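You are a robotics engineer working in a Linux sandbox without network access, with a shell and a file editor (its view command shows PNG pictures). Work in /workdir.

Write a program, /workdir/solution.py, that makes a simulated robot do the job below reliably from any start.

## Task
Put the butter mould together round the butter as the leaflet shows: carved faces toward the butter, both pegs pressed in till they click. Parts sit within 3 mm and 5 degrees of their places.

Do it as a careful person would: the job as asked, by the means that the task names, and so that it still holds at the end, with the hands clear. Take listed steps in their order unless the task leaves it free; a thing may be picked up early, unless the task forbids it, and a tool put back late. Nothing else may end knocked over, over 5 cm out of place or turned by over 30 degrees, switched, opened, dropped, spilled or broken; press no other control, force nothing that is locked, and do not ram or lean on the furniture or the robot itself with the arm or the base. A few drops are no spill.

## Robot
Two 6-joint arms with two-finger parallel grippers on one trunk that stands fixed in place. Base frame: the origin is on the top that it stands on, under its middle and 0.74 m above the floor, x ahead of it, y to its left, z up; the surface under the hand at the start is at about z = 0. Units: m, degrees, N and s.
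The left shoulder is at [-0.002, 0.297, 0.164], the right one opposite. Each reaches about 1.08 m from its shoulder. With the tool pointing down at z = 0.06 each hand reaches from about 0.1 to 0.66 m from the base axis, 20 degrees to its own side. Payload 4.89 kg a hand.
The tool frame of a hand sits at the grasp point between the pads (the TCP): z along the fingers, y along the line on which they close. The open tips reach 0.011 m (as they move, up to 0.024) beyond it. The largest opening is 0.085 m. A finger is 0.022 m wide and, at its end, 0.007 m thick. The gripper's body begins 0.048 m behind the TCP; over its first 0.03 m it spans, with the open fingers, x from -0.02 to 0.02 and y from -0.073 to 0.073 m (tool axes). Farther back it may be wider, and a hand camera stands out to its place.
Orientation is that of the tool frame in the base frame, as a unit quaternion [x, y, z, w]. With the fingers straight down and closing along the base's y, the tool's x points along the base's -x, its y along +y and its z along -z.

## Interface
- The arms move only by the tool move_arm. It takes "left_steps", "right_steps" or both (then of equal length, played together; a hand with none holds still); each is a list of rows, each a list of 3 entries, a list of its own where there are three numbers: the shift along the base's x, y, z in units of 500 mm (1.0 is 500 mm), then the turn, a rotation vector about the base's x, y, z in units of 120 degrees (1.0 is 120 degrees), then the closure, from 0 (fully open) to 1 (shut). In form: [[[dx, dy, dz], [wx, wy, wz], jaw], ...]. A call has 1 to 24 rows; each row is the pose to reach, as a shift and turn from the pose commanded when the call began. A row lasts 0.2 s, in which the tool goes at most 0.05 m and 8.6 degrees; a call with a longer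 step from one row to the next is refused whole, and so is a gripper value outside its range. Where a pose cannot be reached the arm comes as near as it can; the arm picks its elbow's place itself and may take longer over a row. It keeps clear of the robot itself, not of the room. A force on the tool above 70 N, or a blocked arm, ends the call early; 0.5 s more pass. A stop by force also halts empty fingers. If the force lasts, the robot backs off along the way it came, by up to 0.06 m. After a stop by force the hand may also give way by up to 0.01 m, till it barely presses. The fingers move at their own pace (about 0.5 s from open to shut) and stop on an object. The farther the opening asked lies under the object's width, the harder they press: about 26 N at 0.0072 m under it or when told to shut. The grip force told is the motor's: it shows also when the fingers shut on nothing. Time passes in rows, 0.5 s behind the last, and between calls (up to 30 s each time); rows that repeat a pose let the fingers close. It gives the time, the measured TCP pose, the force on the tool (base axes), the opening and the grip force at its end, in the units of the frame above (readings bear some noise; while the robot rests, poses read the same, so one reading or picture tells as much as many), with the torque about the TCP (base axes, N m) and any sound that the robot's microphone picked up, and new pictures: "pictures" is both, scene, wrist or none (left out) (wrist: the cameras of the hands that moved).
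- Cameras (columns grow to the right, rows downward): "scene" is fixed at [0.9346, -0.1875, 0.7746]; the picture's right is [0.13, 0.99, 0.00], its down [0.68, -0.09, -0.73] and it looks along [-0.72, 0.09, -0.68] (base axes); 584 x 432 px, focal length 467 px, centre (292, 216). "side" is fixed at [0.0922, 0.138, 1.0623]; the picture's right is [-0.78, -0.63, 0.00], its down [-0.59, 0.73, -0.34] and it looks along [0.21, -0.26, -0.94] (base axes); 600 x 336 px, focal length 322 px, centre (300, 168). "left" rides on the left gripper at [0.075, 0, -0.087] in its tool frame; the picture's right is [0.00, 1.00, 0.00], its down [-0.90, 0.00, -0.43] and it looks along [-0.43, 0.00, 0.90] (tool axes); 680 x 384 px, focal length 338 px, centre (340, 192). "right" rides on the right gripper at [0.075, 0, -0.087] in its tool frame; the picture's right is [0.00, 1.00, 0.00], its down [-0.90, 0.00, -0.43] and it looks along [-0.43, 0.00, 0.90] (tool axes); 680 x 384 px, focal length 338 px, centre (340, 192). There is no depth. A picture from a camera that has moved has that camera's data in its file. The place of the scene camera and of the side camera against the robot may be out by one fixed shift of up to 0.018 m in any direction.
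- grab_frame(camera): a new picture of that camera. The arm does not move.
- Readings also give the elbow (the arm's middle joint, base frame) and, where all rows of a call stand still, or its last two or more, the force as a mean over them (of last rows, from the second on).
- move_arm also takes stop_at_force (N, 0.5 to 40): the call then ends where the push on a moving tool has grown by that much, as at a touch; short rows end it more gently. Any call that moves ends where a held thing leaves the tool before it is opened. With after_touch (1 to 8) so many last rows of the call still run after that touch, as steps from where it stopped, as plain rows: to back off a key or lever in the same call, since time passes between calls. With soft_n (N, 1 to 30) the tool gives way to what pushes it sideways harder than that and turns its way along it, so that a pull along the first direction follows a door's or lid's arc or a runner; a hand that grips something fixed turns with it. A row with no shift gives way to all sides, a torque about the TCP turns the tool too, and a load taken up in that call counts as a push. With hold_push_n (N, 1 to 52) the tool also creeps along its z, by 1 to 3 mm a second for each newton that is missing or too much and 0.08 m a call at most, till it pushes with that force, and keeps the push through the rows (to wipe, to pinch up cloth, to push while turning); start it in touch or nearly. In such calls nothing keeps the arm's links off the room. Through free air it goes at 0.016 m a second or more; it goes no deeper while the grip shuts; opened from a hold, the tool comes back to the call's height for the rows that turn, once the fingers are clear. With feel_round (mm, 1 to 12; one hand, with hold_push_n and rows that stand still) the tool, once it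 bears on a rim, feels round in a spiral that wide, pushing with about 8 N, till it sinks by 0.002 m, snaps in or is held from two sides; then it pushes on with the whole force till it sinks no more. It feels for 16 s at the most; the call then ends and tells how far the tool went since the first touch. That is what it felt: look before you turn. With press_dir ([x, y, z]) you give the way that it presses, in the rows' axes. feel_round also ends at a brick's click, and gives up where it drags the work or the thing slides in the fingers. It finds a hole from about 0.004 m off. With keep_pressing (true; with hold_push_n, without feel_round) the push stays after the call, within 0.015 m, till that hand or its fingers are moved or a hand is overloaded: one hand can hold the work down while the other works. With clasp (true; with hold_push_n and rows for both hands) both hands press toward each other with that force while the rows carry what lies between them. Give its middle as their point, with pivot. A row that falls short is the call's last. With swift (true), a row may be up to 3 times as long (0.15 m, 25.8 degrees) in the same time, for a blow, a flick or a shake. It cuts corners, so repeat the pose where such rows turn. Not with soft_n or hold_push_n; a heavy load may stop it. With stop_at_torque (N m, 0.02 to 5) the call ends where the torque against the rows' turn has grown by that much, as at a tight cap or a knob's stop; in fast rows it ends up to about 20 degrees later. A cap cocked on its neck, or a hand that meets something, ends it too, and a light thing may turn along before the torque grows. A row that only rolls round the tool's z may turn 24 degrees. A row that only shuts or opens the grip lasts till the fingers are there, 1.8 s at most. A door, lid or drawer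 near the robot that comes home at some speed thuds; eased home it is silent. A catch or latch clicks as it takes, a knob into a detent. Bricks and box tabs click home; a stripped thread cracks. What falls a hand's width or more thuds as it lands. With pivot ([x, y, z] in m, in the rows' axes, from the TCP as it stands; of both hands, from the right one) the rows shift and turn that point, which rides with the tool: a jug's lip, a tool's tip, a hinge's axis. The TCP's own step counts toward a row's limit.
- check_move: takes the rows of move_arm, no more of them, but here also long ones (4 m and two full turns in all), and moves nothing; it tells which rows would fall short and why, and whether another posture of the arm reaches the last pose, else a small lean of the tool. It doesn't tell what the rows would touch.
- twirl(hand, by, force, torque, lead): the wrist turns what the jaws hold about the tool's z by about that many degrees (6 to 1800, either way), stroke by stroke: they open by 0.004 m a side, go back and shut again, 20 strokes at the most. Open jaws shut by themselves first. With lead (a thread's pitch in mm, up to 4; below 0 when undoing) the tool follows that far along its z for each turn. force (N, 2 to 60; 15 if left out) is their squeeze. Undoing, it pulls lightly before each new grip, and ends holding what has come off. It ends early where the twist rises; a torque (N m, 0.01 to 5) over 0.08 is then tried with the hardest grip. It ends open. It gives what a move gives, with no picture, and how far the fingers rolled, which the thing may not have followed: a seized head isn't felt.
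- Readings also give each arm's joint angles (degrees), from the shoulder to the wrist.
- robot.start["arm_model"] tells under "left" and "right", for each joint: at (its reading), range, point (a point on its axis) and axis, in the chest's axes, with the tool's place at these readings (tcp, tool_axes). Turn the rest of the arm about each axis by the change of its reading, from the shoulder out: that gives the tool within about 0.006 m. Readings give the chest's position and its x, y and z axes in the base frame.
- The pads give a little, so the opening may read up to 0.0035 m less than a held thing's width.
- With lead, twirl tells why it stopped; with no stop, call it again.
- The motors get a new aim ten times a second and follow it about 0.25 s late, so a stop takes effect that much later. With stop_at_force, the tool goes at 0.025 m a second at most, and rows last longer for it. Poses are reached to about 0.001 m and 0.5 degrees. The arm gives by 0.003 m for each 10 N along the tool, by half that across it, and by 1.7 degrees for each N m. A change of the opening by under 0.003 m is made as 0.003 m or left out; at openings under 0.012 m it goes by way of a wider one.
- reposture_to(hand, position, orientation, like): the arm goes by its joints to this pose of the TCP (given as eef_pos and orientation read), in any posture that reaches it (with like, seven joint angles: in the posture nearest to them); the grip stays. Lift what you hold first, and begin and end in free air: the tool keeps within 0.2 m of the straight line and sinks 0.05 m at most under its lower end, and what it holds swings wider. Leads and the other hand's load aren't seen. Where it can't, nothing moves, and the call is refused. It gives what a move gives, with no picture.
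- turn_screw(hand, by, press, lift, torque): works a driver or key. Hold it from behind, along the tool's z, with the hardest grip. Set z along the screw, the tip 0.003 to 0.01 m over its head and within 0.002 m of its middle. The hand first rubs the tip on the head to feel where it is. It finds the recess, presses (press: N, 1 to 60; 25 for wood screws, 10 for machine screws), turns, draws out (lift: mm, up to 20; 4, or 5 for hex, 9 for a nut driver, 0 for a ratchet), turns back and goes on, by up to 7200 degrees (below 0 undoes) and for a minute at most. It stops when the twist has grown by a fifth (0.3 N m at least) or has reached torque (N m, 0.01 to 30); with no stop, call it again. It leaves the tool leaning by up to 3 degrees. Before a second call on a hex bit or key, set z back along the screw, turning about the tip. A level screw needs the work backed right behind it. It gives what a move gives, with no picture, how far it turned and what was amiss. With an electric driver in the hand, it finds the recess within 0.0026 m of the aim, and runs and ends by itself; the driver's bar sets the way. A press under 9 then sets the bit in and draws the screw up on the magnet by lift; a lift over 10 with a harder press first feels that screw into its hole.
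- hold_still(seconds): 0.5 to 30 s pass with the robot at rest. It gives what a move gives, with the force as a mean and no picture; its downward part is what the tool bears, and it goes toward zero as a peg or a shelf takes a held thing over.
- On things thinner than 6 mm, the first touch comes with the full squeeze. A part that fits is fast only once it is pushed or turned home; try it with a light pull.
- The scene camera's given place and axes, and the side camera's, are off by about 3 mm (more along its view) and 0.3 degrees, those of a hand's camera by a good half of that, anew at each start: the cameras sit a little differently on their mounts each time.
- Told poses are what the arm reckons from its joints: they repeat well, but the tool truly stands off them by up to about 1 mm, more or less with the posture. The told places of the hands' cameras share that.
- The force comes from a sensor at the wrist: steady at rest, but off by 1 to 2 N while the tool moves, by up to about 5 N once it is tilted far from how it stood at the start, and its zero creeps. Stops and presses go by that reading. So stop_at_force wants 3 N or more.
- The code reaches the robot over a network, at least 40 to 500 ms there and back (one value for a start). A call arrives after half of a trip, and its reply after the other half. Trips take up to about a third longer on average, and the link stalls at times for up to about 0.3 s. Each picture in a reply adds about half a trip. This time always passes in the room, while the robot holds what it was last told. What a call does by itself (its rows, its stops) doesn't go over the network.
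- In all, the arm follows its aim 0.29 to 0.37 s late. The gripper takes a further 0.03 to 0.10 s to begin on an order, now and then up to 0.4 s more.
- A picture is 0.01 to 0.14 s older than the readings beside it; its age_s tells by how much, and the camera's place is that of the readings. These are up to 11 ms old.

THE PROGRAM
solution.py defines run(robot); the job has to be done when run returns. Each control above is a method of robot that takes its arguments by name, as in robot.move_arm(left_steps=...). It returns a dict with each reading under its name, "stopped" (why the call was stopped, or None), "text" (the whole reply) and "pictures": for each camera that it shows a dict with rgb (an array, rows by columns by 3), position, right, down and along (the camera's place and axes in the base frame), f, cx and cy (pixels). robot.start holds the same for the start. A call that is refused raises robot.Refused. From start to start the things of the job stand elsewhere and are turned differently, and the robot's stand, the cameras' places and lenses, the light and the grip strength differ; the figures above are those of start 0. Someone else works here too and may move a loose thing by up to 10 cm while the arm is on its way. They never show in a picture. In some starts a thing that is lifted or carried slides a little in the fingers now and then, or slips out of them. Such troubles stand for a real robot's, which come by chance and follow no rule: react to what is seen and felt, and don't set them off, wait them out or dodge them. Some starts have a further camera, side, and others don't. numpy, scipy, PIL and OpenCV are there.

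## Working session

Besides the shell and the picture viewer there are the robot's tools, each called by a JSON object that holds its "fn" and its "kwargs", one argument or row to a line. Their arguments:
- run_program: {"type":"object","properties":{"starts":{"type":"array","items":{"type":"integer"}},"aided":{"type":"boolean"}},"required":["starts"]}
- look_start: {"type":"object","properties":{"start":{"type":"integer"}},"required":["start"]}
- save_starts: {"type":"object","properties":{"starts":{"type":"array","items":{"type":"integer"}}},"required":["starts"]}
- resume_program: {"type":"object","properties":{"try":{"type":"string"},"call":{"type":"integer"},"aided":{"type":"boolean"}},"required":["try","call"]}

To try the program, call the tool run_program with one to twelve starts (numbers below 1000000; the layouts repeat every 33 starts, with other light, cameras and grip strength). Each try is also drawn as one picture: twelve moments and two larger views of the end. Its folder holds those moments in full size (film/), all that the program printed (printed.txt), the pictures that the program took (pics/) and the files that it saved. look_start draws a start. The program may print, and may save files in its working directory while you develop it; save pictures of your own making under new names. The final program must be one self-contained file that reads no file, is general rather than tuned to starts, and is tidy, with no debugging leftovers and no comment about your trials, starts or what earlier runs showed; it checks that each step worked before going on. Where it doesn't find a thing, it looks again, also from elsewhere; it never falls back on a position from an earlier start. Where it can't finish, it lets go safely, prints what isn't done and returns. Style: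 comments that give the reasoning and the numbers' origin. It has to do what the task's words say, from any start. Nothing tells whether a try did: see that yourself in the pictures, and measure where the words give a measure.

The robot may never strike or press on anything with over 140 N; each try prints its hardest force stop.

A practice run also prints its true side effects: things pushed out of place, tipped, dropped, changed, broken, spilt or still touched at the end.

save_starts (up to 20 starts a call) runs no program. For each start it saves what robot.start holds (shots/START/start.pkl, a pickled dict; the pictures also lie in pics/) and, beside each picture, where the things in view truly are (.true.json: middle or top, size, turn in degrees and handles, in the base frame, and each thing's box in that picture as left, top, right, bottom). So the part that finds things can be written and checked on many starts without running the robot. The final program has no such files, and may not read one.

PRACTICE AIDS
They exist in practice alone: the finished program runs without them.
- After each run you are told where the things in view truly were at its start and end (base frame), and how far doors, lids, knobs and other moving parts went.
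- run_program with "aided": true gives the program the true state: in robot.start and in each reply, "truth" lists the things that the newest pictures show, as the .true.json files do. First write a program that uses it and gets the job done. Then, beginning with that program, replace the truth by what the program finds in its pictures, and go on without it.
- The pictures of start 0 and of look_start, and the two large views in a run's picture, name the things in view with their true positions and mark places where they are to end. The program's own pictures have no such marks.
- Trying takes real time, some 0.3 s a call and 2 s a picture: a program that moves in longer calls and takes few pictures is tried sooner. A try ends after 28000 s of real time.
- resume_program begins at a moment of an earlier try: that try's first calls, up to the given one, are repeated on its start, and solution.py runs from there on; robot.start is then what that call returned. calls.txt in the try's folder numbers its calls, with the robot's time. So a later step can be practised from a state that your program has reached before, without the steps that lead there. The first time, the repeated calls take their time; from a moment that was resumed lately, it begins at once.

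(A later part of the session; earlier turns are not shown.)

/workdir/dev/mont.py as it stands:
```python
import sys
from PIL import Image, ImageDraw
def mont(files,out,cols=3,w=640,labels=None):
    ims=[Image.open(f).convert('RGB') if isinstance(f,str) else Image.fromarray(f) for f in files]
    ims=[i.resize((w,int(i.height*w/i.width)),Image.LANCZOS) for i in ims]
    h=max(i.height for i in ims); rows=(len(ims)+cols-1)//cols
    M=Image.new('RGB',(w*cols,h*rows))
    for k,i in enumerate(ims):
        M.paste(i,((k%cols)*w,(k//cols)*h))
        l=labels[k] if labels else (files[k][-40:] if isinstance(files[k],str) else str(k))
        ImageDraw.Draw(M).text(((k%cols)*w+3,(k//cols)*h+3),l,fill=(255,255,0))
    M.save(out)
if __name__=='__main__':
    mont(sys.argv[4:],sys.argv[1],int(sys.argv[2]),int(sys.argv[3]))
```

{"fn": "run_program", "kwargs": {
  "starts": [0,2,4,9,16,19,20,22,28,30,32,29],
  "aided": true
}}

```text
start 0: the program ran to its end; ended at 98 s after 71 calls; force stops 0; side effects: none; picture: runs/005_start0/film.png
truly, at the start (base frame, m): carved rosette block middle [0.151, -0.253, 0.025], turned 81.0 degrees; cold butter pat middle [0.181, -0.357, 0.035], turned -56.0 degrees; wide mould side middle [0.448, 0.065, 0.057], turned -90.0 degrees; wide mould side middle [0.363, 0.125, 0.057], turned -90.0 degrees; narrow mould side middle [0.448, -0.315, 0.057], turned -90.0 degrees; narrow mould side middle [0.448, -0.415, 0.057], turned -90.0 degrees; mould hoop middle [0.235, 0.095, 0.02], turned -90.0 degrees; butter plunger middle [0.204, -0.136, 0.044], turned -120.0 degrees; locking peg middle [0.34, -0.315, 0.064], turned -90.0 degrees; locking peg middle [0.34, -0.415, 0.064], turned -90.0 degrees; butter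 mould leaflet middle [0.623, 0.077, 0.133], turned -94.0 degrees; yellow t-shirt middle [0.608, -0.295, 0.032], its own corners (two of the hem, then the upper outer ends) [[0.547, -0.298, 0.002], [0.601, -0.292, 0.001], [0.642, -0.396, 0.001], [0.558, -0.217, 0.001]], the middle of its top edge [0.691, -0.304, 0.003], 19% lying open; folded green t-shirt middle [0.595, -0.62, 0.031], turned 91.0 degrees; folded blue t-shirt middle [0.585, -0.624, 0.01], turned 89.0 degrees; butter mould foot middle [0.35, -0.135, 0.027], turned -90.0 degrees; blue dairy board middle [0.32, -0.135, 0.018], turned -90.0 degrees
truly, at the end (base frame, m): carved rosette block middle [0.151, -0.253, 0.025], turned 81.0 degrees; cold butter pat middle [0.181, -0.357, 0.035], turned -56.0 degrees; wide mould side middle [0.448, 0.065, 0.057], turned -90.0 degrees; wide mould side middle [0.363, 0.125, 0.057], turned -90.0 degrees; narrow mould side middle [0.448, -0.315, 0.057], turned -90.0 degrees; narrow mould side middle [0.448, -0.415, 0.057], turned -90.0 degrees; mould hoop middle [0.235, 0.095, 0.02], turned -90.0 degrees; butter plunger middle [0.204, -0.136, 0.044], turned -120.0 degrees; locking peg middle [0.34, -0.315, 0.064], turned -90.0 degrees; locking peg middle [0.34, -0.415, 0.064], turned -90.0 degrees; blue dairy board middle [0.32, -0.135, 0.018], turned -90.0 degrees; butter mould foot middle [0.35, -0.135, 0.027], turned -90.0 degrees
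SHORT [ 0.181 -0.357  0.17 ]
SHORT [ 0.1724 -0.328   0.15  ]

start 2: the program ran to its end; ended at 102 s after 71 calls; force stops 0; side effects: none; picture: runs/005_start2/film.png
truly, at the start (base frame, m): carved rosette block middle [0.19, -0.256, 0.027], turned -153.0 degrees; cold butter pat middle [0.22, -0.36, 0.035], turned -90.0 degrees; wide mould side middle [0.448, 0.065, 0.057], turned -90.0 degrees; wide mould side middle [0.363, 0.125, 0.057], turned -90.0 degrees; narrow mould side middle [0.448, -0.315, 0.057], turned -90.0 degrees; narrow mould side middle [0.448, -0.415, 0.057], turned -90.0 degrees; mould hoop middle [0.199, 0.123, 0.02], turned 149.0 degrees; butter plunger middle [0.148, -0.09, 0.041], turned 6.0 degrees; locking peg middle [0.34, -0.315, 0.064], turned -90.0 degrees; locking peg middle [0.34, -0.415, 0.064], turned -90.0 degrees; butter mould leaflet middle [0.619, 0.057, 0.133], turned -97.0 degrees; folded green t-shirt middle [0.595, -0.62, 0.031], turned 91.0 degrees; butter mould foot middle [0.35, -0.135, 0.027], turned -90.0 degrees; folded blue t-shirt middle [0.585, -0.624, 0.01], turned 89.0 degrees; yellow t-shirt middle [0.608, -0.295, 0.032], its own corners (two of the hem, then the upper outer ends) [[0.547, -0.298, 0.002], [0.601, -0.292, 0.001], [0.642, -0.396, 0.001], [0.558, -0.217, 0.001]], the middle of its top edge [0.691, -0.304, 0.003], 19% lying open; blue dairy board middle [0.32, -0.135, 0.018], turned -90.0 degrees
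truly, at the end (base frame, m): carved rosette block middle [0.19, -0.256, 0.027], turned -153.0 degrees; cold butter pat middle [0.22, -0.36, 0.035], turned -90.0 degrees; wide mould side middle [0.448, 0.065, 0.057], turned -90.0 degrees; wide mould side middle [0.363, 0.125, 0.057], turned -90.0 degrees; narrow mould side middle [0.448, -0.315, 0.057], turned -90.0 degrees; narrow mould side middle [0.448, -0.415, 0.057], turned -90.0 degrees; mould hoop middle [0.199, 0.123, 0.02], turned 149.0 degrees; butter plunger middle [0.148, -0.09, 0.041], turned 6.0 degrees; locking peg middle [0.34, -0.315, 0.064], turned -90.0 degrees; locking peg middle [0.34, -0.415, 0.064], turned -90.0 degrees; blue dairy board middle [0.32, -0.135, 0.018], turned -90.0 degrees; butter mould foot middle [0.35, -0.135, 0.027], turned -90.0 degrees; yellow t-shirt middle [0.608, -0.295, 0.032], its own corners (two of the hem, then the upper outer ends) [[0.547, -0.298, 0.002], [0.601, -0.292, 0.001], [0.642, -0.396, 0.001], [0.558, -0.217, 0.001]], the middle of its top edge [0.691, -0.304, 0.003], 19% lying open

start 4: the program ran to its end; ended at 109 s after 71 calls; force stops 0; side effects: none; picture: runs/005_start4/film.png
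truly, at the start (base frame, m): carved rosette block middle [0.19, -0.256, 0.027], turned -137.0 degrees; cold butter pat middle [0.271, -0.435, 0.035], turned 117.0 degrees; wide mould side middle [0.448, 0.065, 0.057], turned -90.0 degrees; wide mould side middle [0.363, 0.125, 0.057], turned -90.0 degrees; narrow mould side middle [0.448, -0.315, 0.057], turned -90.0 degrees; narrow mould side middle [0.448, -0.415, 0.057], turned -90.0 degrees; mould hoop middle [0.197, 0.183, 0.019], turned -23.0 degrees; butter plunger middle [0.206, -0.144, 0.044], turned 26.0 degrees; locking peg middle [0.34, -0.315, 0.064], turned -90.0 degrees; locking peg middle [0.34, -0.415, 0.064], turned -90.0 degrees; yellow t-shirt middle [0.608, -0.295, 0.032], its own corners (two of the hem, then the upper outer ends) [[0.547, -0.298, 0.002], [0.601, -0.292, 0.001], [0.642, -0.396, 0.001], [0.558, -0.217, 0.001]], the middle of its top edge [0.691, -0.304, 0.003], 19% lying open; butter mould foot middle [0.35, -0.135, 0.027], turned -90.0 degrees; butter mould leaflet middle [0.607, 0.054, 0.133], turned -90.0 degrees; folded green t-shirt middle [0.595, -0.62, 0.031], turned 91.0 degrees; blue dairy board middle [0.32, -0.135, 0.018], turned -90.0 degrees; folded blue t-shirt middle [0.585, -0.624, 0.01], turned 89.0 degrees
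truly, at the end (base frame, m): carved rosette block middle [0.19, -0.256, 0.027], turned -137.0 degrees; cold butter pat middle [0.271, -0.435, 0.035], turned 117.0 degrees; wide mould side middle [0.448, 0.065, 0.057], turned -90.0 degrees; wide mould side middle [0.363, 0.125, 0.057], turned -90.0 degrees; narrow mould side middle [0.448, -0.315, 0.057], turned -90.0 degrees; narrow mould side middle [0.448, -0.415, 0.057], turned -90.0 degrees; mould hoop middle [0.197, 0.183, 0.019], turned -23.0 degrees; butter plunger middle [0.206, -0.144, 0.044], turned 26.0 degrees; locking peg middle [0.34, -0.315, 0.064], turned -90.0 degrees; locking peg middle [0.34, -0.415, 0.064], turned -90.0 degrees; butter mould foot middle [0.35, -0.135, 0.027], turned -90.0 degrees; blue dairy board middle [0.32, -0.135, 0.018], turned -90.0 degrees; yellow t-shirt middle [0.608, -0.295, 0.032], its own corners (two of the hem, then the upper outer ends) [[0.547, -0.298, 0.002], [0.601, -0.292, 0.001], [0.642, -0.396, 0.001], [0.558, -0.217, 0.001]], the middle of its top edge [0.691, -0.304, 0.003], 19% lying open; folded green t-shirt middle [0.595, -0.62, 0.031], turned 91.0 degrees; folded blue t-shirt middle [0.585, -0.624, 0.01], turned 89.0 degrees

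start 9: the program ran to its end; ended at 104 s after 71 calls; force stops 0; side effects: none; picture: runs/005_start9/film.png
truly, at the start (base frame, m): carved rosette block middle [0.149, -0.216, 0.025], turned -165.0 degrees; cold butter pat middle [0.256, -0.325, 0.035], turned -109.0 degrees; wide mould side middle [0.448, 0.065, 0.057], turned -90.0 degrees; wide mould side middle [0.363, 0.125, 0.057], turned -90.0 degrees; narrow mould side middle [0.448, -0.315, 0.057], turned -90.0 degrees; narrow mould side middle [0.448, -0.415, 0.057], turned -90.0 degrees; mould hoop middle [0.235, 0.095, 0.02], turned -90.0 degrees; butter plunger middle [0.219, -0.059, 0.044], turned -112.0 degrees; locking peg middle [0.34, -0.315, 0.064], turned -90.0 degrees; locking peg middle [0.34, -0.415, 0.064], turned -90.0 degrees; butter mould leaflet middle [0.611, 0.162, 0.133], turned -94.0 degrees; folded green t-shirt middle [0.595, -0.62, 0.031], turned 91.0 degrees; butter mould foot middle [0.35, -0.135, 0.027], turned -90.0 degrees; folded blue t-shirt middle [0.585, -0.624, 0.01], turned 89.0 degrees; yellow t-shirt middle [0.608, -0.295, 0.032], its own corners (two of the hem, then the upper outer ends) [[0.547, -0.298, 0.002], [0.601, -0.292, 0.001], [0.642, -0.396, 0.001], [0.558, -0.217, 0.001]], the middle of its top edge [0.691, -0.304, 0.003], 19% lying open; blue dairy board middle [0.32, -0.135, 0.018], turned -90.0 degrees
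truly, at the end (base frame, m): carved rosette block middle [0.149, -0.216, 0.025], turned -165.0 degrees; cold butter pat middle [0.256, -0.325, 0.035], turned -109.0 degrees; wide mould side middle [0.448, 0.065, 0.057], turned -90.0 degrees; wide mould side middle [0.363, 0.125, 0.057], turned -90.0 degrees; narrow mould side middle [0.448, -0.315, 0.057], turned -90.0 degrees; narrow mould side middle [0.448, -0.415, 0.057], turned -90.0 degrees; mould hoop middle [0.235, 0.095, 0.02], turned -90.0 degrees; butter plunger middle [0.219, -0.059, 0.044], turned -112.0 degrees; locking peg middle [0.34, -0.315, 0.064], turned -90.0 degrees; locking peg middle [0.34, -0.415, 0.064], turned -90.0 degrees; blue dairy board middle [0.32, -0.135, 0.018], turned -90.0 degrees; butter mould foot middle [0.35, -0.135, 0.027], turned -90.0 degrees; yellow t-shirt middle [0.608, -0.295, 0.032], its own corners (two of the hem, then the upper outer ends) [[0.547, -0.298, 0.002], [0.601, -0.292, 0.001], [0.642, -0.396, 0.001], [0.558, -0.217, 0.001]], the middle of its top edge [0.691, -0.304, 0.003], 19% lying open

start 16: the program ran to its end; ended at 98 s after 71 calls; force stops 0; side effects: none; picture: runs/005_start16/film.png
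truly, at the start (base frame, m): carved rosette block middle [0.154, -0.121, 0.026], turned -161.0 degrees; cold butter pat middle [0.224, -0.228, 0.035], turned -3.0 degrees; wide mould side middle [0.448, 0.115, 0.057], turned -90.0 degrees; wide mould side middle [0.363, 0.175, 0.057], turned -90.0 degrees; narrow mould side middle [0.448, -0.265, 0.057], turned -90.0 degrees; narrow mould side middle [0.448, -0.365, 0.057], turned -90.0 degrees; mould hoop middle [0.155, 0.158, 0.019], turned -109.0 degrees; butter plunger middle [0.179, -0.014, 0.044], turned -10.0 degrees; locking peg middle [0.34, -0.265, 0.064], turned -90.0 degrees; locking peg middle [0.34, -0.365, 0.064], turned -90.0 degrees; butter mould leaflet middle [0.62, 0.193, 0.133], turned -86.0 degrees; yellow t-shirt middle [0.608, -0.245, 0.032], its own corners (two of the hem, then the upper outer ends) [[0.547, -0.248, 0.002], [0.601, -0.243, 0.001], [0.642, -0.346, 0.001], [0.558, -0.167, 0.001]], the middle of its top edge [0.691, -0.254, 0.003], 19% lying open; folded green t-shirt middle [0.595, -0.57, 0.031], turned 91.0 degrees; butter mould foot middle [0.35, -0.085, 0.027], turned -90.0 degrees; folded blue t-shirt middle [0.585, -0.574, 0.01], turned 89.0 degrees; blue dairy board middle [0.32, -0.085, 0.018], turned -90.0 degrees
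truly, at the end (base frame, m): carved rosette block middle [0.154, -0.121, 0.026], turned -161.0 degrees; cold butter pat middle [0.224, -0.228, 0.035], turned -3.0 degrees; wide mould side middle [0.448, 0.115, 0.057], turned -90.0 degrees; wide mould side middle [0.363, 0.175, 0.057], turned -90.0 degrees; narrow mould side middle [0.448, -0.265, 0.057], turned -90.0 degrees; narrow mould side middle [0.448, -0.365, 0.057], turned -90.0 degrees; mould hoop middle [0.155, 0.158, 0.019], turned -109.0 degrees; butter plunger middle [0.179, -0.014, 0.044], turned -10.0 degrees; locking peg middle [0.34, -0.265, 0.064], turned -90.0 degrees; locking peg middle [0.34, -0.365, 0.064], turned -90.0 degrees; blue dairy board middle [0.32, -0.085, 0.018], turned -90.0 degrees; butter mould foot middle [0.35, -0.085, 0.027], turned -90.0 degrees; yellow t-shirt middle [0.608, -0.245, 0.032], its own corners (two of the hem, then the upper outer ends) [[0.547, -0.248, 0.002], [0.601, -0.243, 0.001], [0.642, -0.346, 0.001], [0.558, -0.167, 0.001]], the middle of its top edge [0.691, -0.254, 0.003], 19% lying open

start 19: the program ran to its end; ended at 100 s after 71 calls; force stops 0; side effects: none; picture: runs/005_start19/film.png
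truly, at the start (base frame, m): carved rosette block middle [0.26, -0.291, 0.027], turned 107.0 degrees; cold butter pat middle [0.15, -0.311, 0.033], turned 144.0 degrees; wide mould side middle [0.448, 0.065, 0.057], turned -90.0 degrees; wide mould side middle [0.363, 0.125, 0.057], turned -90.0 degrees; narrow mould side middle [0.448, -0.315, 0.057], turned -90.0 degrees; narrow mould side middle [0.448, -0.415, 0.057], turned -90.0 degrees; mould hoop middle [0.182, 0.084, 0.02], turned -124.0 degrees; butter plunger middle [0.148, -0.074, 0.041], turned 166.0 degrees; locking peg middle [0.34, -0.315, 0.064], turned -90.0 degrees; locking peg middle [0.34, -0.415, 0.064], turned -90.0 degrees; butter mould leaflet middle [0.611, 0.081, 0.133], turned -86.0 degrees; yellow t-shirt middle [0.608, -0.295, 0.032], its own corners (two of the hem, then the upper outer ends) [[0.547, -0.298, 0.002], [0.601, -0.292, 0.001], [0.642, -0.396, 0.001], [0.558, -0.217, 0.001]], the middle of its top edge [0.691, -0.304, 0.003], 19% lying open; folded green t-shirt middle [0.595, -0.62, 0.031], turned 91.0 degrees; folded blue t-shirt middle [0.585, -0.624, 0.01], turned 89.0 degrees; butter mould foot middle [0.35, -0.135, 0.027], turned -90.0 degrees
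truly, at the end (base frame, m): carved rosette block middle [0.26, -0.291, 0.027], turned 107.0 degrees; cold butter pat middle [0.15, -0.311, 0.033], turned 144.0 degrees; wide mould side middle [0.448, 0.065, 0.057], turned -90.0 degrees; wide mould side middle [0.363, 0.125, 0.057], turned -90.0 degrees; narrow mould side middle [0.448, -0.315, 0.057], turned -90.0 degrees; narrow mould side middle [0.448, -0.415, 0.057], turned -90.0 degrees; mould hoop middle [0.182, 0.084, 0.02], turned -124.0 degrees; butter plunger middle [0.148, -0.074, 0.041], turned 166.0 degrees; locking peg middle [0.34, -0.315, 0.064], turned -90.0 degrees; locking peg middle [0.34, -0.415, 0.064], turned -90.0 degrees; blue dairy board middle [0.32, -0.135, 0.018], turned -90.0 degrees; butter mould foot middle [0.35, -0.135, 0.027], turned -90.0 degrees
SHORT [ 0.15  -0.311  0.17 ]
SHORT [ 0.1573 -0.3099  0.15  ]

start 20: the program ran to its end; ended at 94 s after 71 calls; force stops 0; side effects: none; picture: runs/005_start20/film.png
truly, at the start (base frame, m): carved rosette block middle [0.215, -0.194, 0.027], turned 93.0 degrees; cold butter pat middle [0.242, -0.333, 0.035], turned -108.0 degrees; wide mould side middle [0.448, 0.065, 0.057], turned -90.0 degrees; wide mould side middle [0.363, 0.125, 0.057], turned -90.0 degrees; narrow mould side middle [0.448, -0.315, 0.057], turned -90.0 degrees; narrow mould side middle [0.448, -0.415, 0.057], turned -90.0 degrees; mould hoop middle [0.136, 0.117, 0.016], turned -86.0 degrees; butter plunger middle [0.277, 0.059, 0.044], turned 143.0 degrees; locking peg middle [0.34, -0.315, 0.064], turned -90.0 degrees; locking peg middle [0.34, -0.415, 0.064], turned -90.0 degrees; folded green t-shirt middle [0.595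, -0.62, 0.031], turned 91.0 degrees; folded blue t-shirt middle [0.585, -0.624, 0.01], turned 89.0 degrees; yellow t-shirt middle [0.608, -0.295, 0.032], its own corners (two of the hem, then the upper outer ends) [[0.547, -0.298, 0.002], [0.601, -0.293, 0.001], [0.642, -0.396, 0.001], [0.558, -0.217, 0.001]], the middle of its top edge [0.691, -0.304, 0.003], 19% lying open; butter mould foot middle [0.35, -0.135, 0.027], turned -90.0 degrees; blue dairy board middle [0.32, -0.135, 0.018], turned -90.0 degrees; butter mould leaflet middle [0.627, 0.119, 0.133], turned -87.0 degrees
truly, at the end (base frame, m): carved rosette block middle [0.215, -0.194, 0.027], turned 93.0 degrees; cold butter pat middle [0.242, -0.333, 0.035], turned -108.0 degrees; wide mould side middle [0.448, 0.065, 0.057], turned -90.0 degrees; wide mould side middle [0.363, 0.125, 0.057], turned -90.0 degrees; narrow mould side middle [0.448, -0.315, 0.057], turned -90.0 degrees; narrow mould side middle [0.448, -0.415, 0.057], turned -90.0 degrees; mould hoop middle [0.136, 0.117, 0.016], turned -86.0 degrees; butter plunger middle [0.277, 0.059, 0.044], turned 143.0 degrees; locking peg middle [0.34, -0.315, 0.064], turned -90.0 degrees; locking peg middle [0.34, -0.415, 0.064], turned -90.0 degrees; blue dairy board middle [0.32, -0.135, 0.018], turned -90.0 degrees; butter mould foot middle [0.35, -0.135, 0.027], turned -90.0 degrees; yellow t-shirt middle [0.608, -0.295, 0.032], its own corners (two of the hem, then the upper outer ends) [[0.547, -0.298, 0.002], [0.601, -0.293, 0.001], [0.642, -0.396, 0.001], [0.558, -0.217, 0.001]], the middle of its top edge [0.691, -0.304, 0.003], 19% lying open

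start 22: the program ran to its end; ended at 99 s after 71 calls; force stops 0; side effects: none; picture: runs/005_start22/film.png
truly, at the start (base frame, m): carved rosette block middle [0.148, -0.191, 0.025], turned 31.0 degrees; cold butter pat middle [0.237, -0.314, 0.035], turned 93.0 degrees; wide mould side middle [0.448, 0.065, 0.057], turned -90.0 degrees; wide mould side middle [0.363, 0.125, 0.057], turned -90.0 degrees; narrow mould side middle [0.448, -0.315, 0.057], turned -90.0 degrees; narrow mould side middle [0.448, -0.415, 0.057], turned -90.0 degrees; mould hoop middle [0.185, 0.153, 0.02], turned -48.0 degrees; butter plunger middle [0.174, -0.023, 0.044], turned 63.0 degrees; locking peg middle [0.34, -0.315, 0.064], turned -90.0 degrees; locking peg middle [0.34, -0.415, 0.064], turned -90.0 degrees; butter mould leaflet middle [0.609, 0.099, 0.133], turned -87.0 degrees; folded green t-shirt middle [0.595, -0.62, 0.031], turned 91.0 degrees; folded blue t-shirt middle [0.585, -0.624, 0.01], turned 89.0 degrees; yellow t-shirt middle [0.608, -0.295, 0.032], its own corners (two of the hem, then the upper outer ends) [[0.547, -0.298, 0.002], [0.601, -0.293, 0.001], [0.642, -0.396, 0.001], [0.558, -0.217, 0.001]], the middle of its top edge [0.691, -0.304, 0.003], 19% lying open; butter mould foot middle [0.35, -0.135, 0.027], turned -90.0 degrees; blue dairy board middle [0.32, -0.135, 0.018], turned -90.0 degrees
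truly, at the end (base frame, m): carved rosette block middle [0.148, -0.191, 0.025], turned 31.0 degrees; cold butter pat middle [0.237, -0.314, 0.035], turned 93.0 degrees; wide mould side middle [0.448, 0.065, 0.057], turned -90.0 degrees; wide mould side middle [0.363, 0.125, 0.057], turned -90.0 degrees; narrow mould side middle [0.448, -0.315, 0.057], turned -90.0 degrees; narrow mould side middle [0.448, -0.415, 0.057], turned -90.0 degrees; mould hoop middle [0.185, 0.153, 0.02], turned -48.0 degrees; butter plunger middle [0.174, -0.023, 0.044], turned 63.0 degrees; locking peg middle [0.34, -0.315, 0.064], turned -90.0 degrees; locking peg middle [0.34, -0.415, 0.064], turned -90.0 degrees; blue dairy board middle [0.32, -0.135, 0.018], turned -90.0 degrees; butter mould foot middle [0.35, -0.135, 0.027], turned -90.0 degrees; yellow t-shirt middle [0.608, -0.295, 0.032], its own corners (two of the hem, then the upper outer ends) [[0.547, -0.298, 0.002], [0.601, -0.293, 0.001], [0.642, -0.396, 0.001], [0.558, -0.217, 0.001]], the middle of its top edge [0.691, -0.304, 0.003], 19% lying open

start 28: the program ran to its end; ended at 122 s after 71 calls; force stops 0; side effects: none; picture: runs/005_start28/film.png
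truly, at the start (base frame, m): carved rosette block middle [0.264, -0.328, 0.027], turned -34.0 degrees; cold butter pat middle [0.297, -0.492, 0.032], turned 103.0 degrees; wide mould side middle [0.448, 0.065, 0.057], turned -90.0 degrees; wide mould side middle [0.363, 0.125, 0.057], turned -90.0 degrees; narrow mould side middle [0.448, -0.315, 0.057], turned -90.0 degrees; narrow mould side middle [0.448, -0.415, 0.057], turned -90.0 degrees; mould hoop middle [0.235, 0.095, 0.02], turned -90.0 degrees; butter plunger middle [0.178, -0.059, 0.044], turned 115.0 degrees; locking peg middle [0.34, -0.315, 0.064], turned -90.0 degrees; locking peg middle [0.34, -0.415, 0.064], turned -90.0 degrees; butter mould foot middle [0.35, -0.135, 0.027], turned -90.0 degrees; blue dairy board middle [0.32, -0.135, 0.018], turned -90.0 degrees; butter mould leaflet middle [0.613, 0.15, 0.133], turned -93.0 degrees; folded green t-shirt middle [0.595, -0.62, 0.031], turned 91.0 degrees; folded blue t-shirt middle [0.585, -0.624, 0.01], turned 89.0 degrees
truly, at the end (base frame, m): carved rosette block middle [0.264, -0.328, 0.027], turned -34.0 degrees; cold butter pat middle [0.297, -0.492, 0.032], turned 103.0 degrees; wide mould side middle [0.448, 0.065, 0.057], turned -90.0 degrees; wide mould side middle [0.363, 0.125, 0.057], turned -90.0 degrees; narrow mould side middle [0.448, -0.315, 0.057], turned -90.0 degrees; narrow mould side middle [0.448, -0.415, 0.057], turned -90.0 degrees; mould hoop middle [0.235, 0.095, 0.02], turned -90.0 degrees; butter plunger middle [0.178, -0.059, 0.044], turned 115.0 degrees; locking peg middle [0.34, -0.315, 0.064], turned -90.0 degrees; locking peg middle [0.34, -0.415, 0.064], turned -90.0 degrees; butter mould foot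 middle [0.35, -0.135, 0.027], turned -90.0 degrees; blue dairy board middle [0.32, -0.135, 0.018], turned -90.0 degrees; yellow t-shirt middle [0.608, -0.295, 0.032], its own corners (two of the hem, then the upper outer ends) [[0.547, -0.298, 0.002], [0.601, -0.293, 0.001], [0.642, -0.396, 0.001], [0.558, -0.217, 0.001]], the middle of its top edge [0.691, -0.304, 0.003], 19% lying open; folded green t-shirt middle [0.595, -0.62, 0.031], turned 91.0 degrees; folded blue t-shirt middle [0.585, -0.624, 0.01], turned 89.0 degrees
SHORT [ 0.297 -0.492  0.17 ]

start 30: the program ran to its end; ended at 112 s after 71 calls; force stops 0; side effects: none; picture: runs/005_start30/film.png
truly, at the start (base frame, m): carved rosette block middle [0.19, -0.286, 0.027], turned 51.0 degrees; cold butter pat middle [0.334, -0.493, 0.031], turned 28.0 degrees; wide mould side middle [0.448, 0.065, 0.057], turned -90.0 degrees; wide mould side middle [0.363, 0.125, 0.057], turned -90.0 degrees; narrow mould side middle [0.448, -0.315, 0.057], turned -90.0 degrees; narrow mould side middle [0.448, -0.415, 0.057], turned -90.0 degrees; mould hoop middle [0.179, 0.139, 0.02], turned 4.0 degrees; butter plunger middle [0.237, 0.009, 0.044], turned -97.0 degrees; locking peg middle [0.34, -0.315, 0.064], turned -90.0 degrees; locking peg middle [0.34, -0.415, 0.064], turned -90.0 degrees; butter mould leaflet middle [0.63, 0.114, 0.133], turned -88.0 degrees; butter mould foot middle [0.35, -0.135, 0.027], turned -90.0 degrees; blue dairy board middle [0.32, -0.135, 0.018], turned -90.0 degrees; yellow t-shirt middle [0.608, -0.295, 0.032], its own corners (two of the hem, then the upper outer ends) [[0.547, -0.298, 0.002], [0.601, -0.292, 0.001], [0.642, -0.396, 0.001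], [0.558, -0.217, 0.001]], the middle of its top edge [0.691, -0.304, 0.003], 19% lying open; folded green t-shirt middle [0.595, -0.62, 0.031], turned 91.0 degrees; folded blue t-shirt middle [0.585, -0.624, 0.01], turned 89.0 degrees
truly, at the end (base frame, m): carved rosette block middle [0.19, -0.286, 0.027], turned 51.0 degrees; cold butter pat middle [0.334, -0.493, 0.031], turned 28.0 degrees; wide mould side middle [0.448, 0.065, 0.057], turned -90.0 degrees; wide mould side middle [0.363, 0.125, 0.057], turned -90.0 degrees; narrow mould side middle [0.448, -0.315, 0.057], turned -90.0 degrees; narrow mould side middle [0.448, -0.415, 0.057], turned -90.0 degrees; mould hoop middle [0.179, 0.139, 0.02], turned 4.0 degrees; butter plunger middle [0.237, 0.009, 0.044], turned -97.0 degrees; locking peg middle [0.34, -0.315, 0.064], turned -90.0 degrees; locking peg middle [0.34, -0.415, 0.064], turned -90.0 degrees; butter mould foot middle [0.35, -0.135, 0.027], turned -90.0 degrees; blue dairy board middle [0.32, -0.135, 0.018], turned -90.0 degrees; yellow t-shirt middle [0.608, -0.295, 0.032], its own corners (two of the hem, then the upper outer ends) [[0.547, -0.298, 0.002], [0.601, -0.292, 0.001], [0.642, -0.396, 0.001], [0.558, -0.217, 0.001]], the middle of its top edge [0.691, -0.304, 0.003], 19% lying open; folded green t-shirt middle [0.595, -0.62, 0.031], turned 91.0 degrees; folded blue t-shirt middle [0.585, -0.624, 0.01], turned 89.0 degrees
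SHORT [ 0.334 -0.493  0.17 ]

start 32: the program ran to its end; ended at 110 s after 71 calls; force stops 0; side effects: none; picture: runs/005_start32/film.png
truly, at the start (base frame, m): carved rosette block middle [0.185, -0.211, 0.027], turned -36.0 degrees; cold butter pat middle [0.273, -0.404, 0.035], turned -175.0 degrees; wide mould side middle [0.448, 0.065, 0.057], turned -90.0 degrees; wide mould side middle [0.363, 0.125, 0.057], turned -90.0 degrees; narrow mould side middle [0.448, -0.315, 0.057], turned -90.0 degrees; narrow mould side middle [0.448, -0.415, 0.057], turned -90.0 degrees; mould hoop middle [0.184, 0.092, 0.02], turned -96.0 degrees; butter plunger middle [0.144, -0.103, 0.039], turned -88.0 degrees; locking peg middle [0.34, -0.315, 0.064], turned -90.0 degrees; locking peg middle [0.34, -0.415, 0.064], turned -90.0 degrees; butter mould leaflet middle [0.608, 0.11, 0.133], turned -92.0 degrees; yellow t-shirt middle [0.608, -0.295, 0.032], its own corners (two of the hem, then the upper outer ends) [[0.547, -0.298, 0.002], [0.601, -0.292, 0.001], [0.642, -0.396, 0.001], [0.558, -0.217, 0.001]], the middle of its top edge [0.691, -0.304, 0.003], 19% lying open; folded green t-shirt middle [0.595, -0.62, 0.031], turned 91.0 degrees; folded blue t-shirt middle [0.585, -0.624, 0.01], turned 89.0 degrees; butter mould foot middle [0.35, -0.135, 0.027], turned -90.0 degrees; blue dairy board middle [0.32, -0.135, 0.018], turned -90.0 degrees
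truly, at the end (base frame, m): carved rosette block middle [0.185, -0.211, 0.027], turned -36.0 degrees; cold butter pat middle [0.273, -0.404, 0.035], turned -175.0 degrees; wide mould side middle [0.448, 0.065, 0.057], turned -90.0 degrees; wide mould side middle [0.363, 0.125, 0.057], turned -90.0 degrees; narrow mould side middle [0.448, -0.315, 0.057], turned -90.0 degrees; narrow mould side middle [0.448, -0.415, 0.057], turned -90.0 degrees; mould hoop middle [0.184, 0.092, 0.02], turned -96.0 degrees; butter plunger middle [0.144, -0.103, 0.039], turned -88.0 degrees; locking peg middle [0.34, -0.315, 0.064], turned -90.0 degrees; locking peg middle [0.34, -0.415, 0.064], turned -90.0 degrees; butter mould foot middle [0.35, -0.135, 0.027], turned -90.0 degrees; blue dairy board middle [0.32, -0.135, 0.018], turned -90.0 degrees; yellow t-shirt middle [0.608, -0.295, 0.032], its own corners (two of the hem, then the upper outer ends) [[0.547, -0.298, 0.002], [0.601, -0.292, 0.001], [0.642, -0.396, 0.001], [0.558, -0.217, 0.001]], the middle of its top edge [0.691, -0.304, 0.003], 19% lying open; folded green t-shirt middle [0.595, -0.62, 0.031], turned 91.0 degrees; folded blue t-shirt middle [0.585, -0.624, 0.01], turned 89.0 degrees

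start 29: the program ran to its end; ended at 124 s after 71 calls; force stops 0; side effects: none; picture: runs/005_start29/film.png
truly, at the start (base frame, m): carved rosette block middle [0.207, -0.183, 0.027], turned 77.0 degrees; cold butter pat middle [0.192, -0.288, 0.035], turned 104.0 degrees; wide mould side middle [0.448, 0.115, 0.057], turned -90.0 degrees; wide mould side middle [0.363, 0.175, 0.057], turned -90.0 degrees; narrow mould side middle [0.448, -0.265, 0.057], turned -90.0 degrees; narrow mould side middle [0.448, -0.365, 0.057], turned -90.0 degrees; mould hoop middle [0.207, 0.142, 0.02], turned -34.0 degrees; butter plunger middle [0.183, -0.018, 0.044], turned -146.0 degrees; locking peg middle [0.34, -0.265, 0.064], turned -90.0 degrees; locking peg middle [0.34, -0.365, 0.064], turned -90.0 degrees; butter mould leaflet middle [0.622, 0.163, 0.133], turned -93.0 degrees; yellow t-shirt middle [0.608, -0.245, 0.032], its own corners (two of the hem, then the upper outer ends) [[0.547, -0.248, 0.002], [0.601, -0.242, 0.001], [0.642, -0.346, 0.001], [0.558, -0.167, 0.001]], the middle of its top edge [0.691, -0.254, 0.003], 19% lying open; folded green t-shirt middle [0.595, -0.57, 0.031], turned 91.0 degrees; folded blue t-shirt middle [0.585, -0.574, 0.01], turned 89.0 degrees; butter mould foot middle [0.35, -0.085, 0.027], turned -90.0 degrees; blue dairy board middle [0.32, -0.085, 0.018], turned -90.0 degrees
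truly, at the end (base frame, m): carved rosette block middle [0.207, -0.183, 0.027], turned 77.0 degrees; cold butter pat middle [0.192, -0.288, 0.035], turned 104.0 degrees; wide mould side middle [0.448, 0.115, 0.057], turned -90.0 degrees; wide mould side middle [0.363, 0.175, 0.057], turned -90.0 degrees; narrow mould side middle [0.448, -0.265, 0.057], turned -90.0 degrees; narrow mould side middle [0.448, -0.365, 0.057], turned -90.0 degrees; mould hoop middle [0.207, 0.142, 0.02], turned -34.0 degrees; butter plunger middle [0.183, -0.018, 0.044], turned -146.0 degrees; locking peg middle [0.34, -0.265, 0.064], turned -90.0 degrees; locking peg middle [0.34, -0.365, 0.064], turned -90.0 degrees; blue dairy board middle [0.32, -0.085, 0.018], turned -90.0 degrees; butter mould foot middle [0.35, -0.085, 0.027], turned -90.0 degrees; yellow t-shirt middle [0.608, -0.245, 0.032], its own corners (two of the hem, then the upper outer ends) [[0.547, -0.248, 0.002], [0.601, -0.242, 0.001], [0.642, -0.346, 0.001], [0.558, -0.167, 0.001]], the middle of its top edge [0.691, -0.254, 0.003], 19% lying open
```

```bash
cd /workdir; python3 - <<'E'
import sys,pickle,glob,numpy as np
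sys.path.insert(0,'dev')
from mont import mont
ims=[];lab=[]
for k,f in enumerate(sorted(glob.glob('runs/005_*/shots.pkl'))):
    S=pickle.load(open(f,'rb')); i=k%6
    ims.append(S[i]['rgb'][::-1,::-1].copy()); lab.append(f+str(i))
mont(ims,'dev/a.png',3,640,lab)
E
```

```text
(no output)
```

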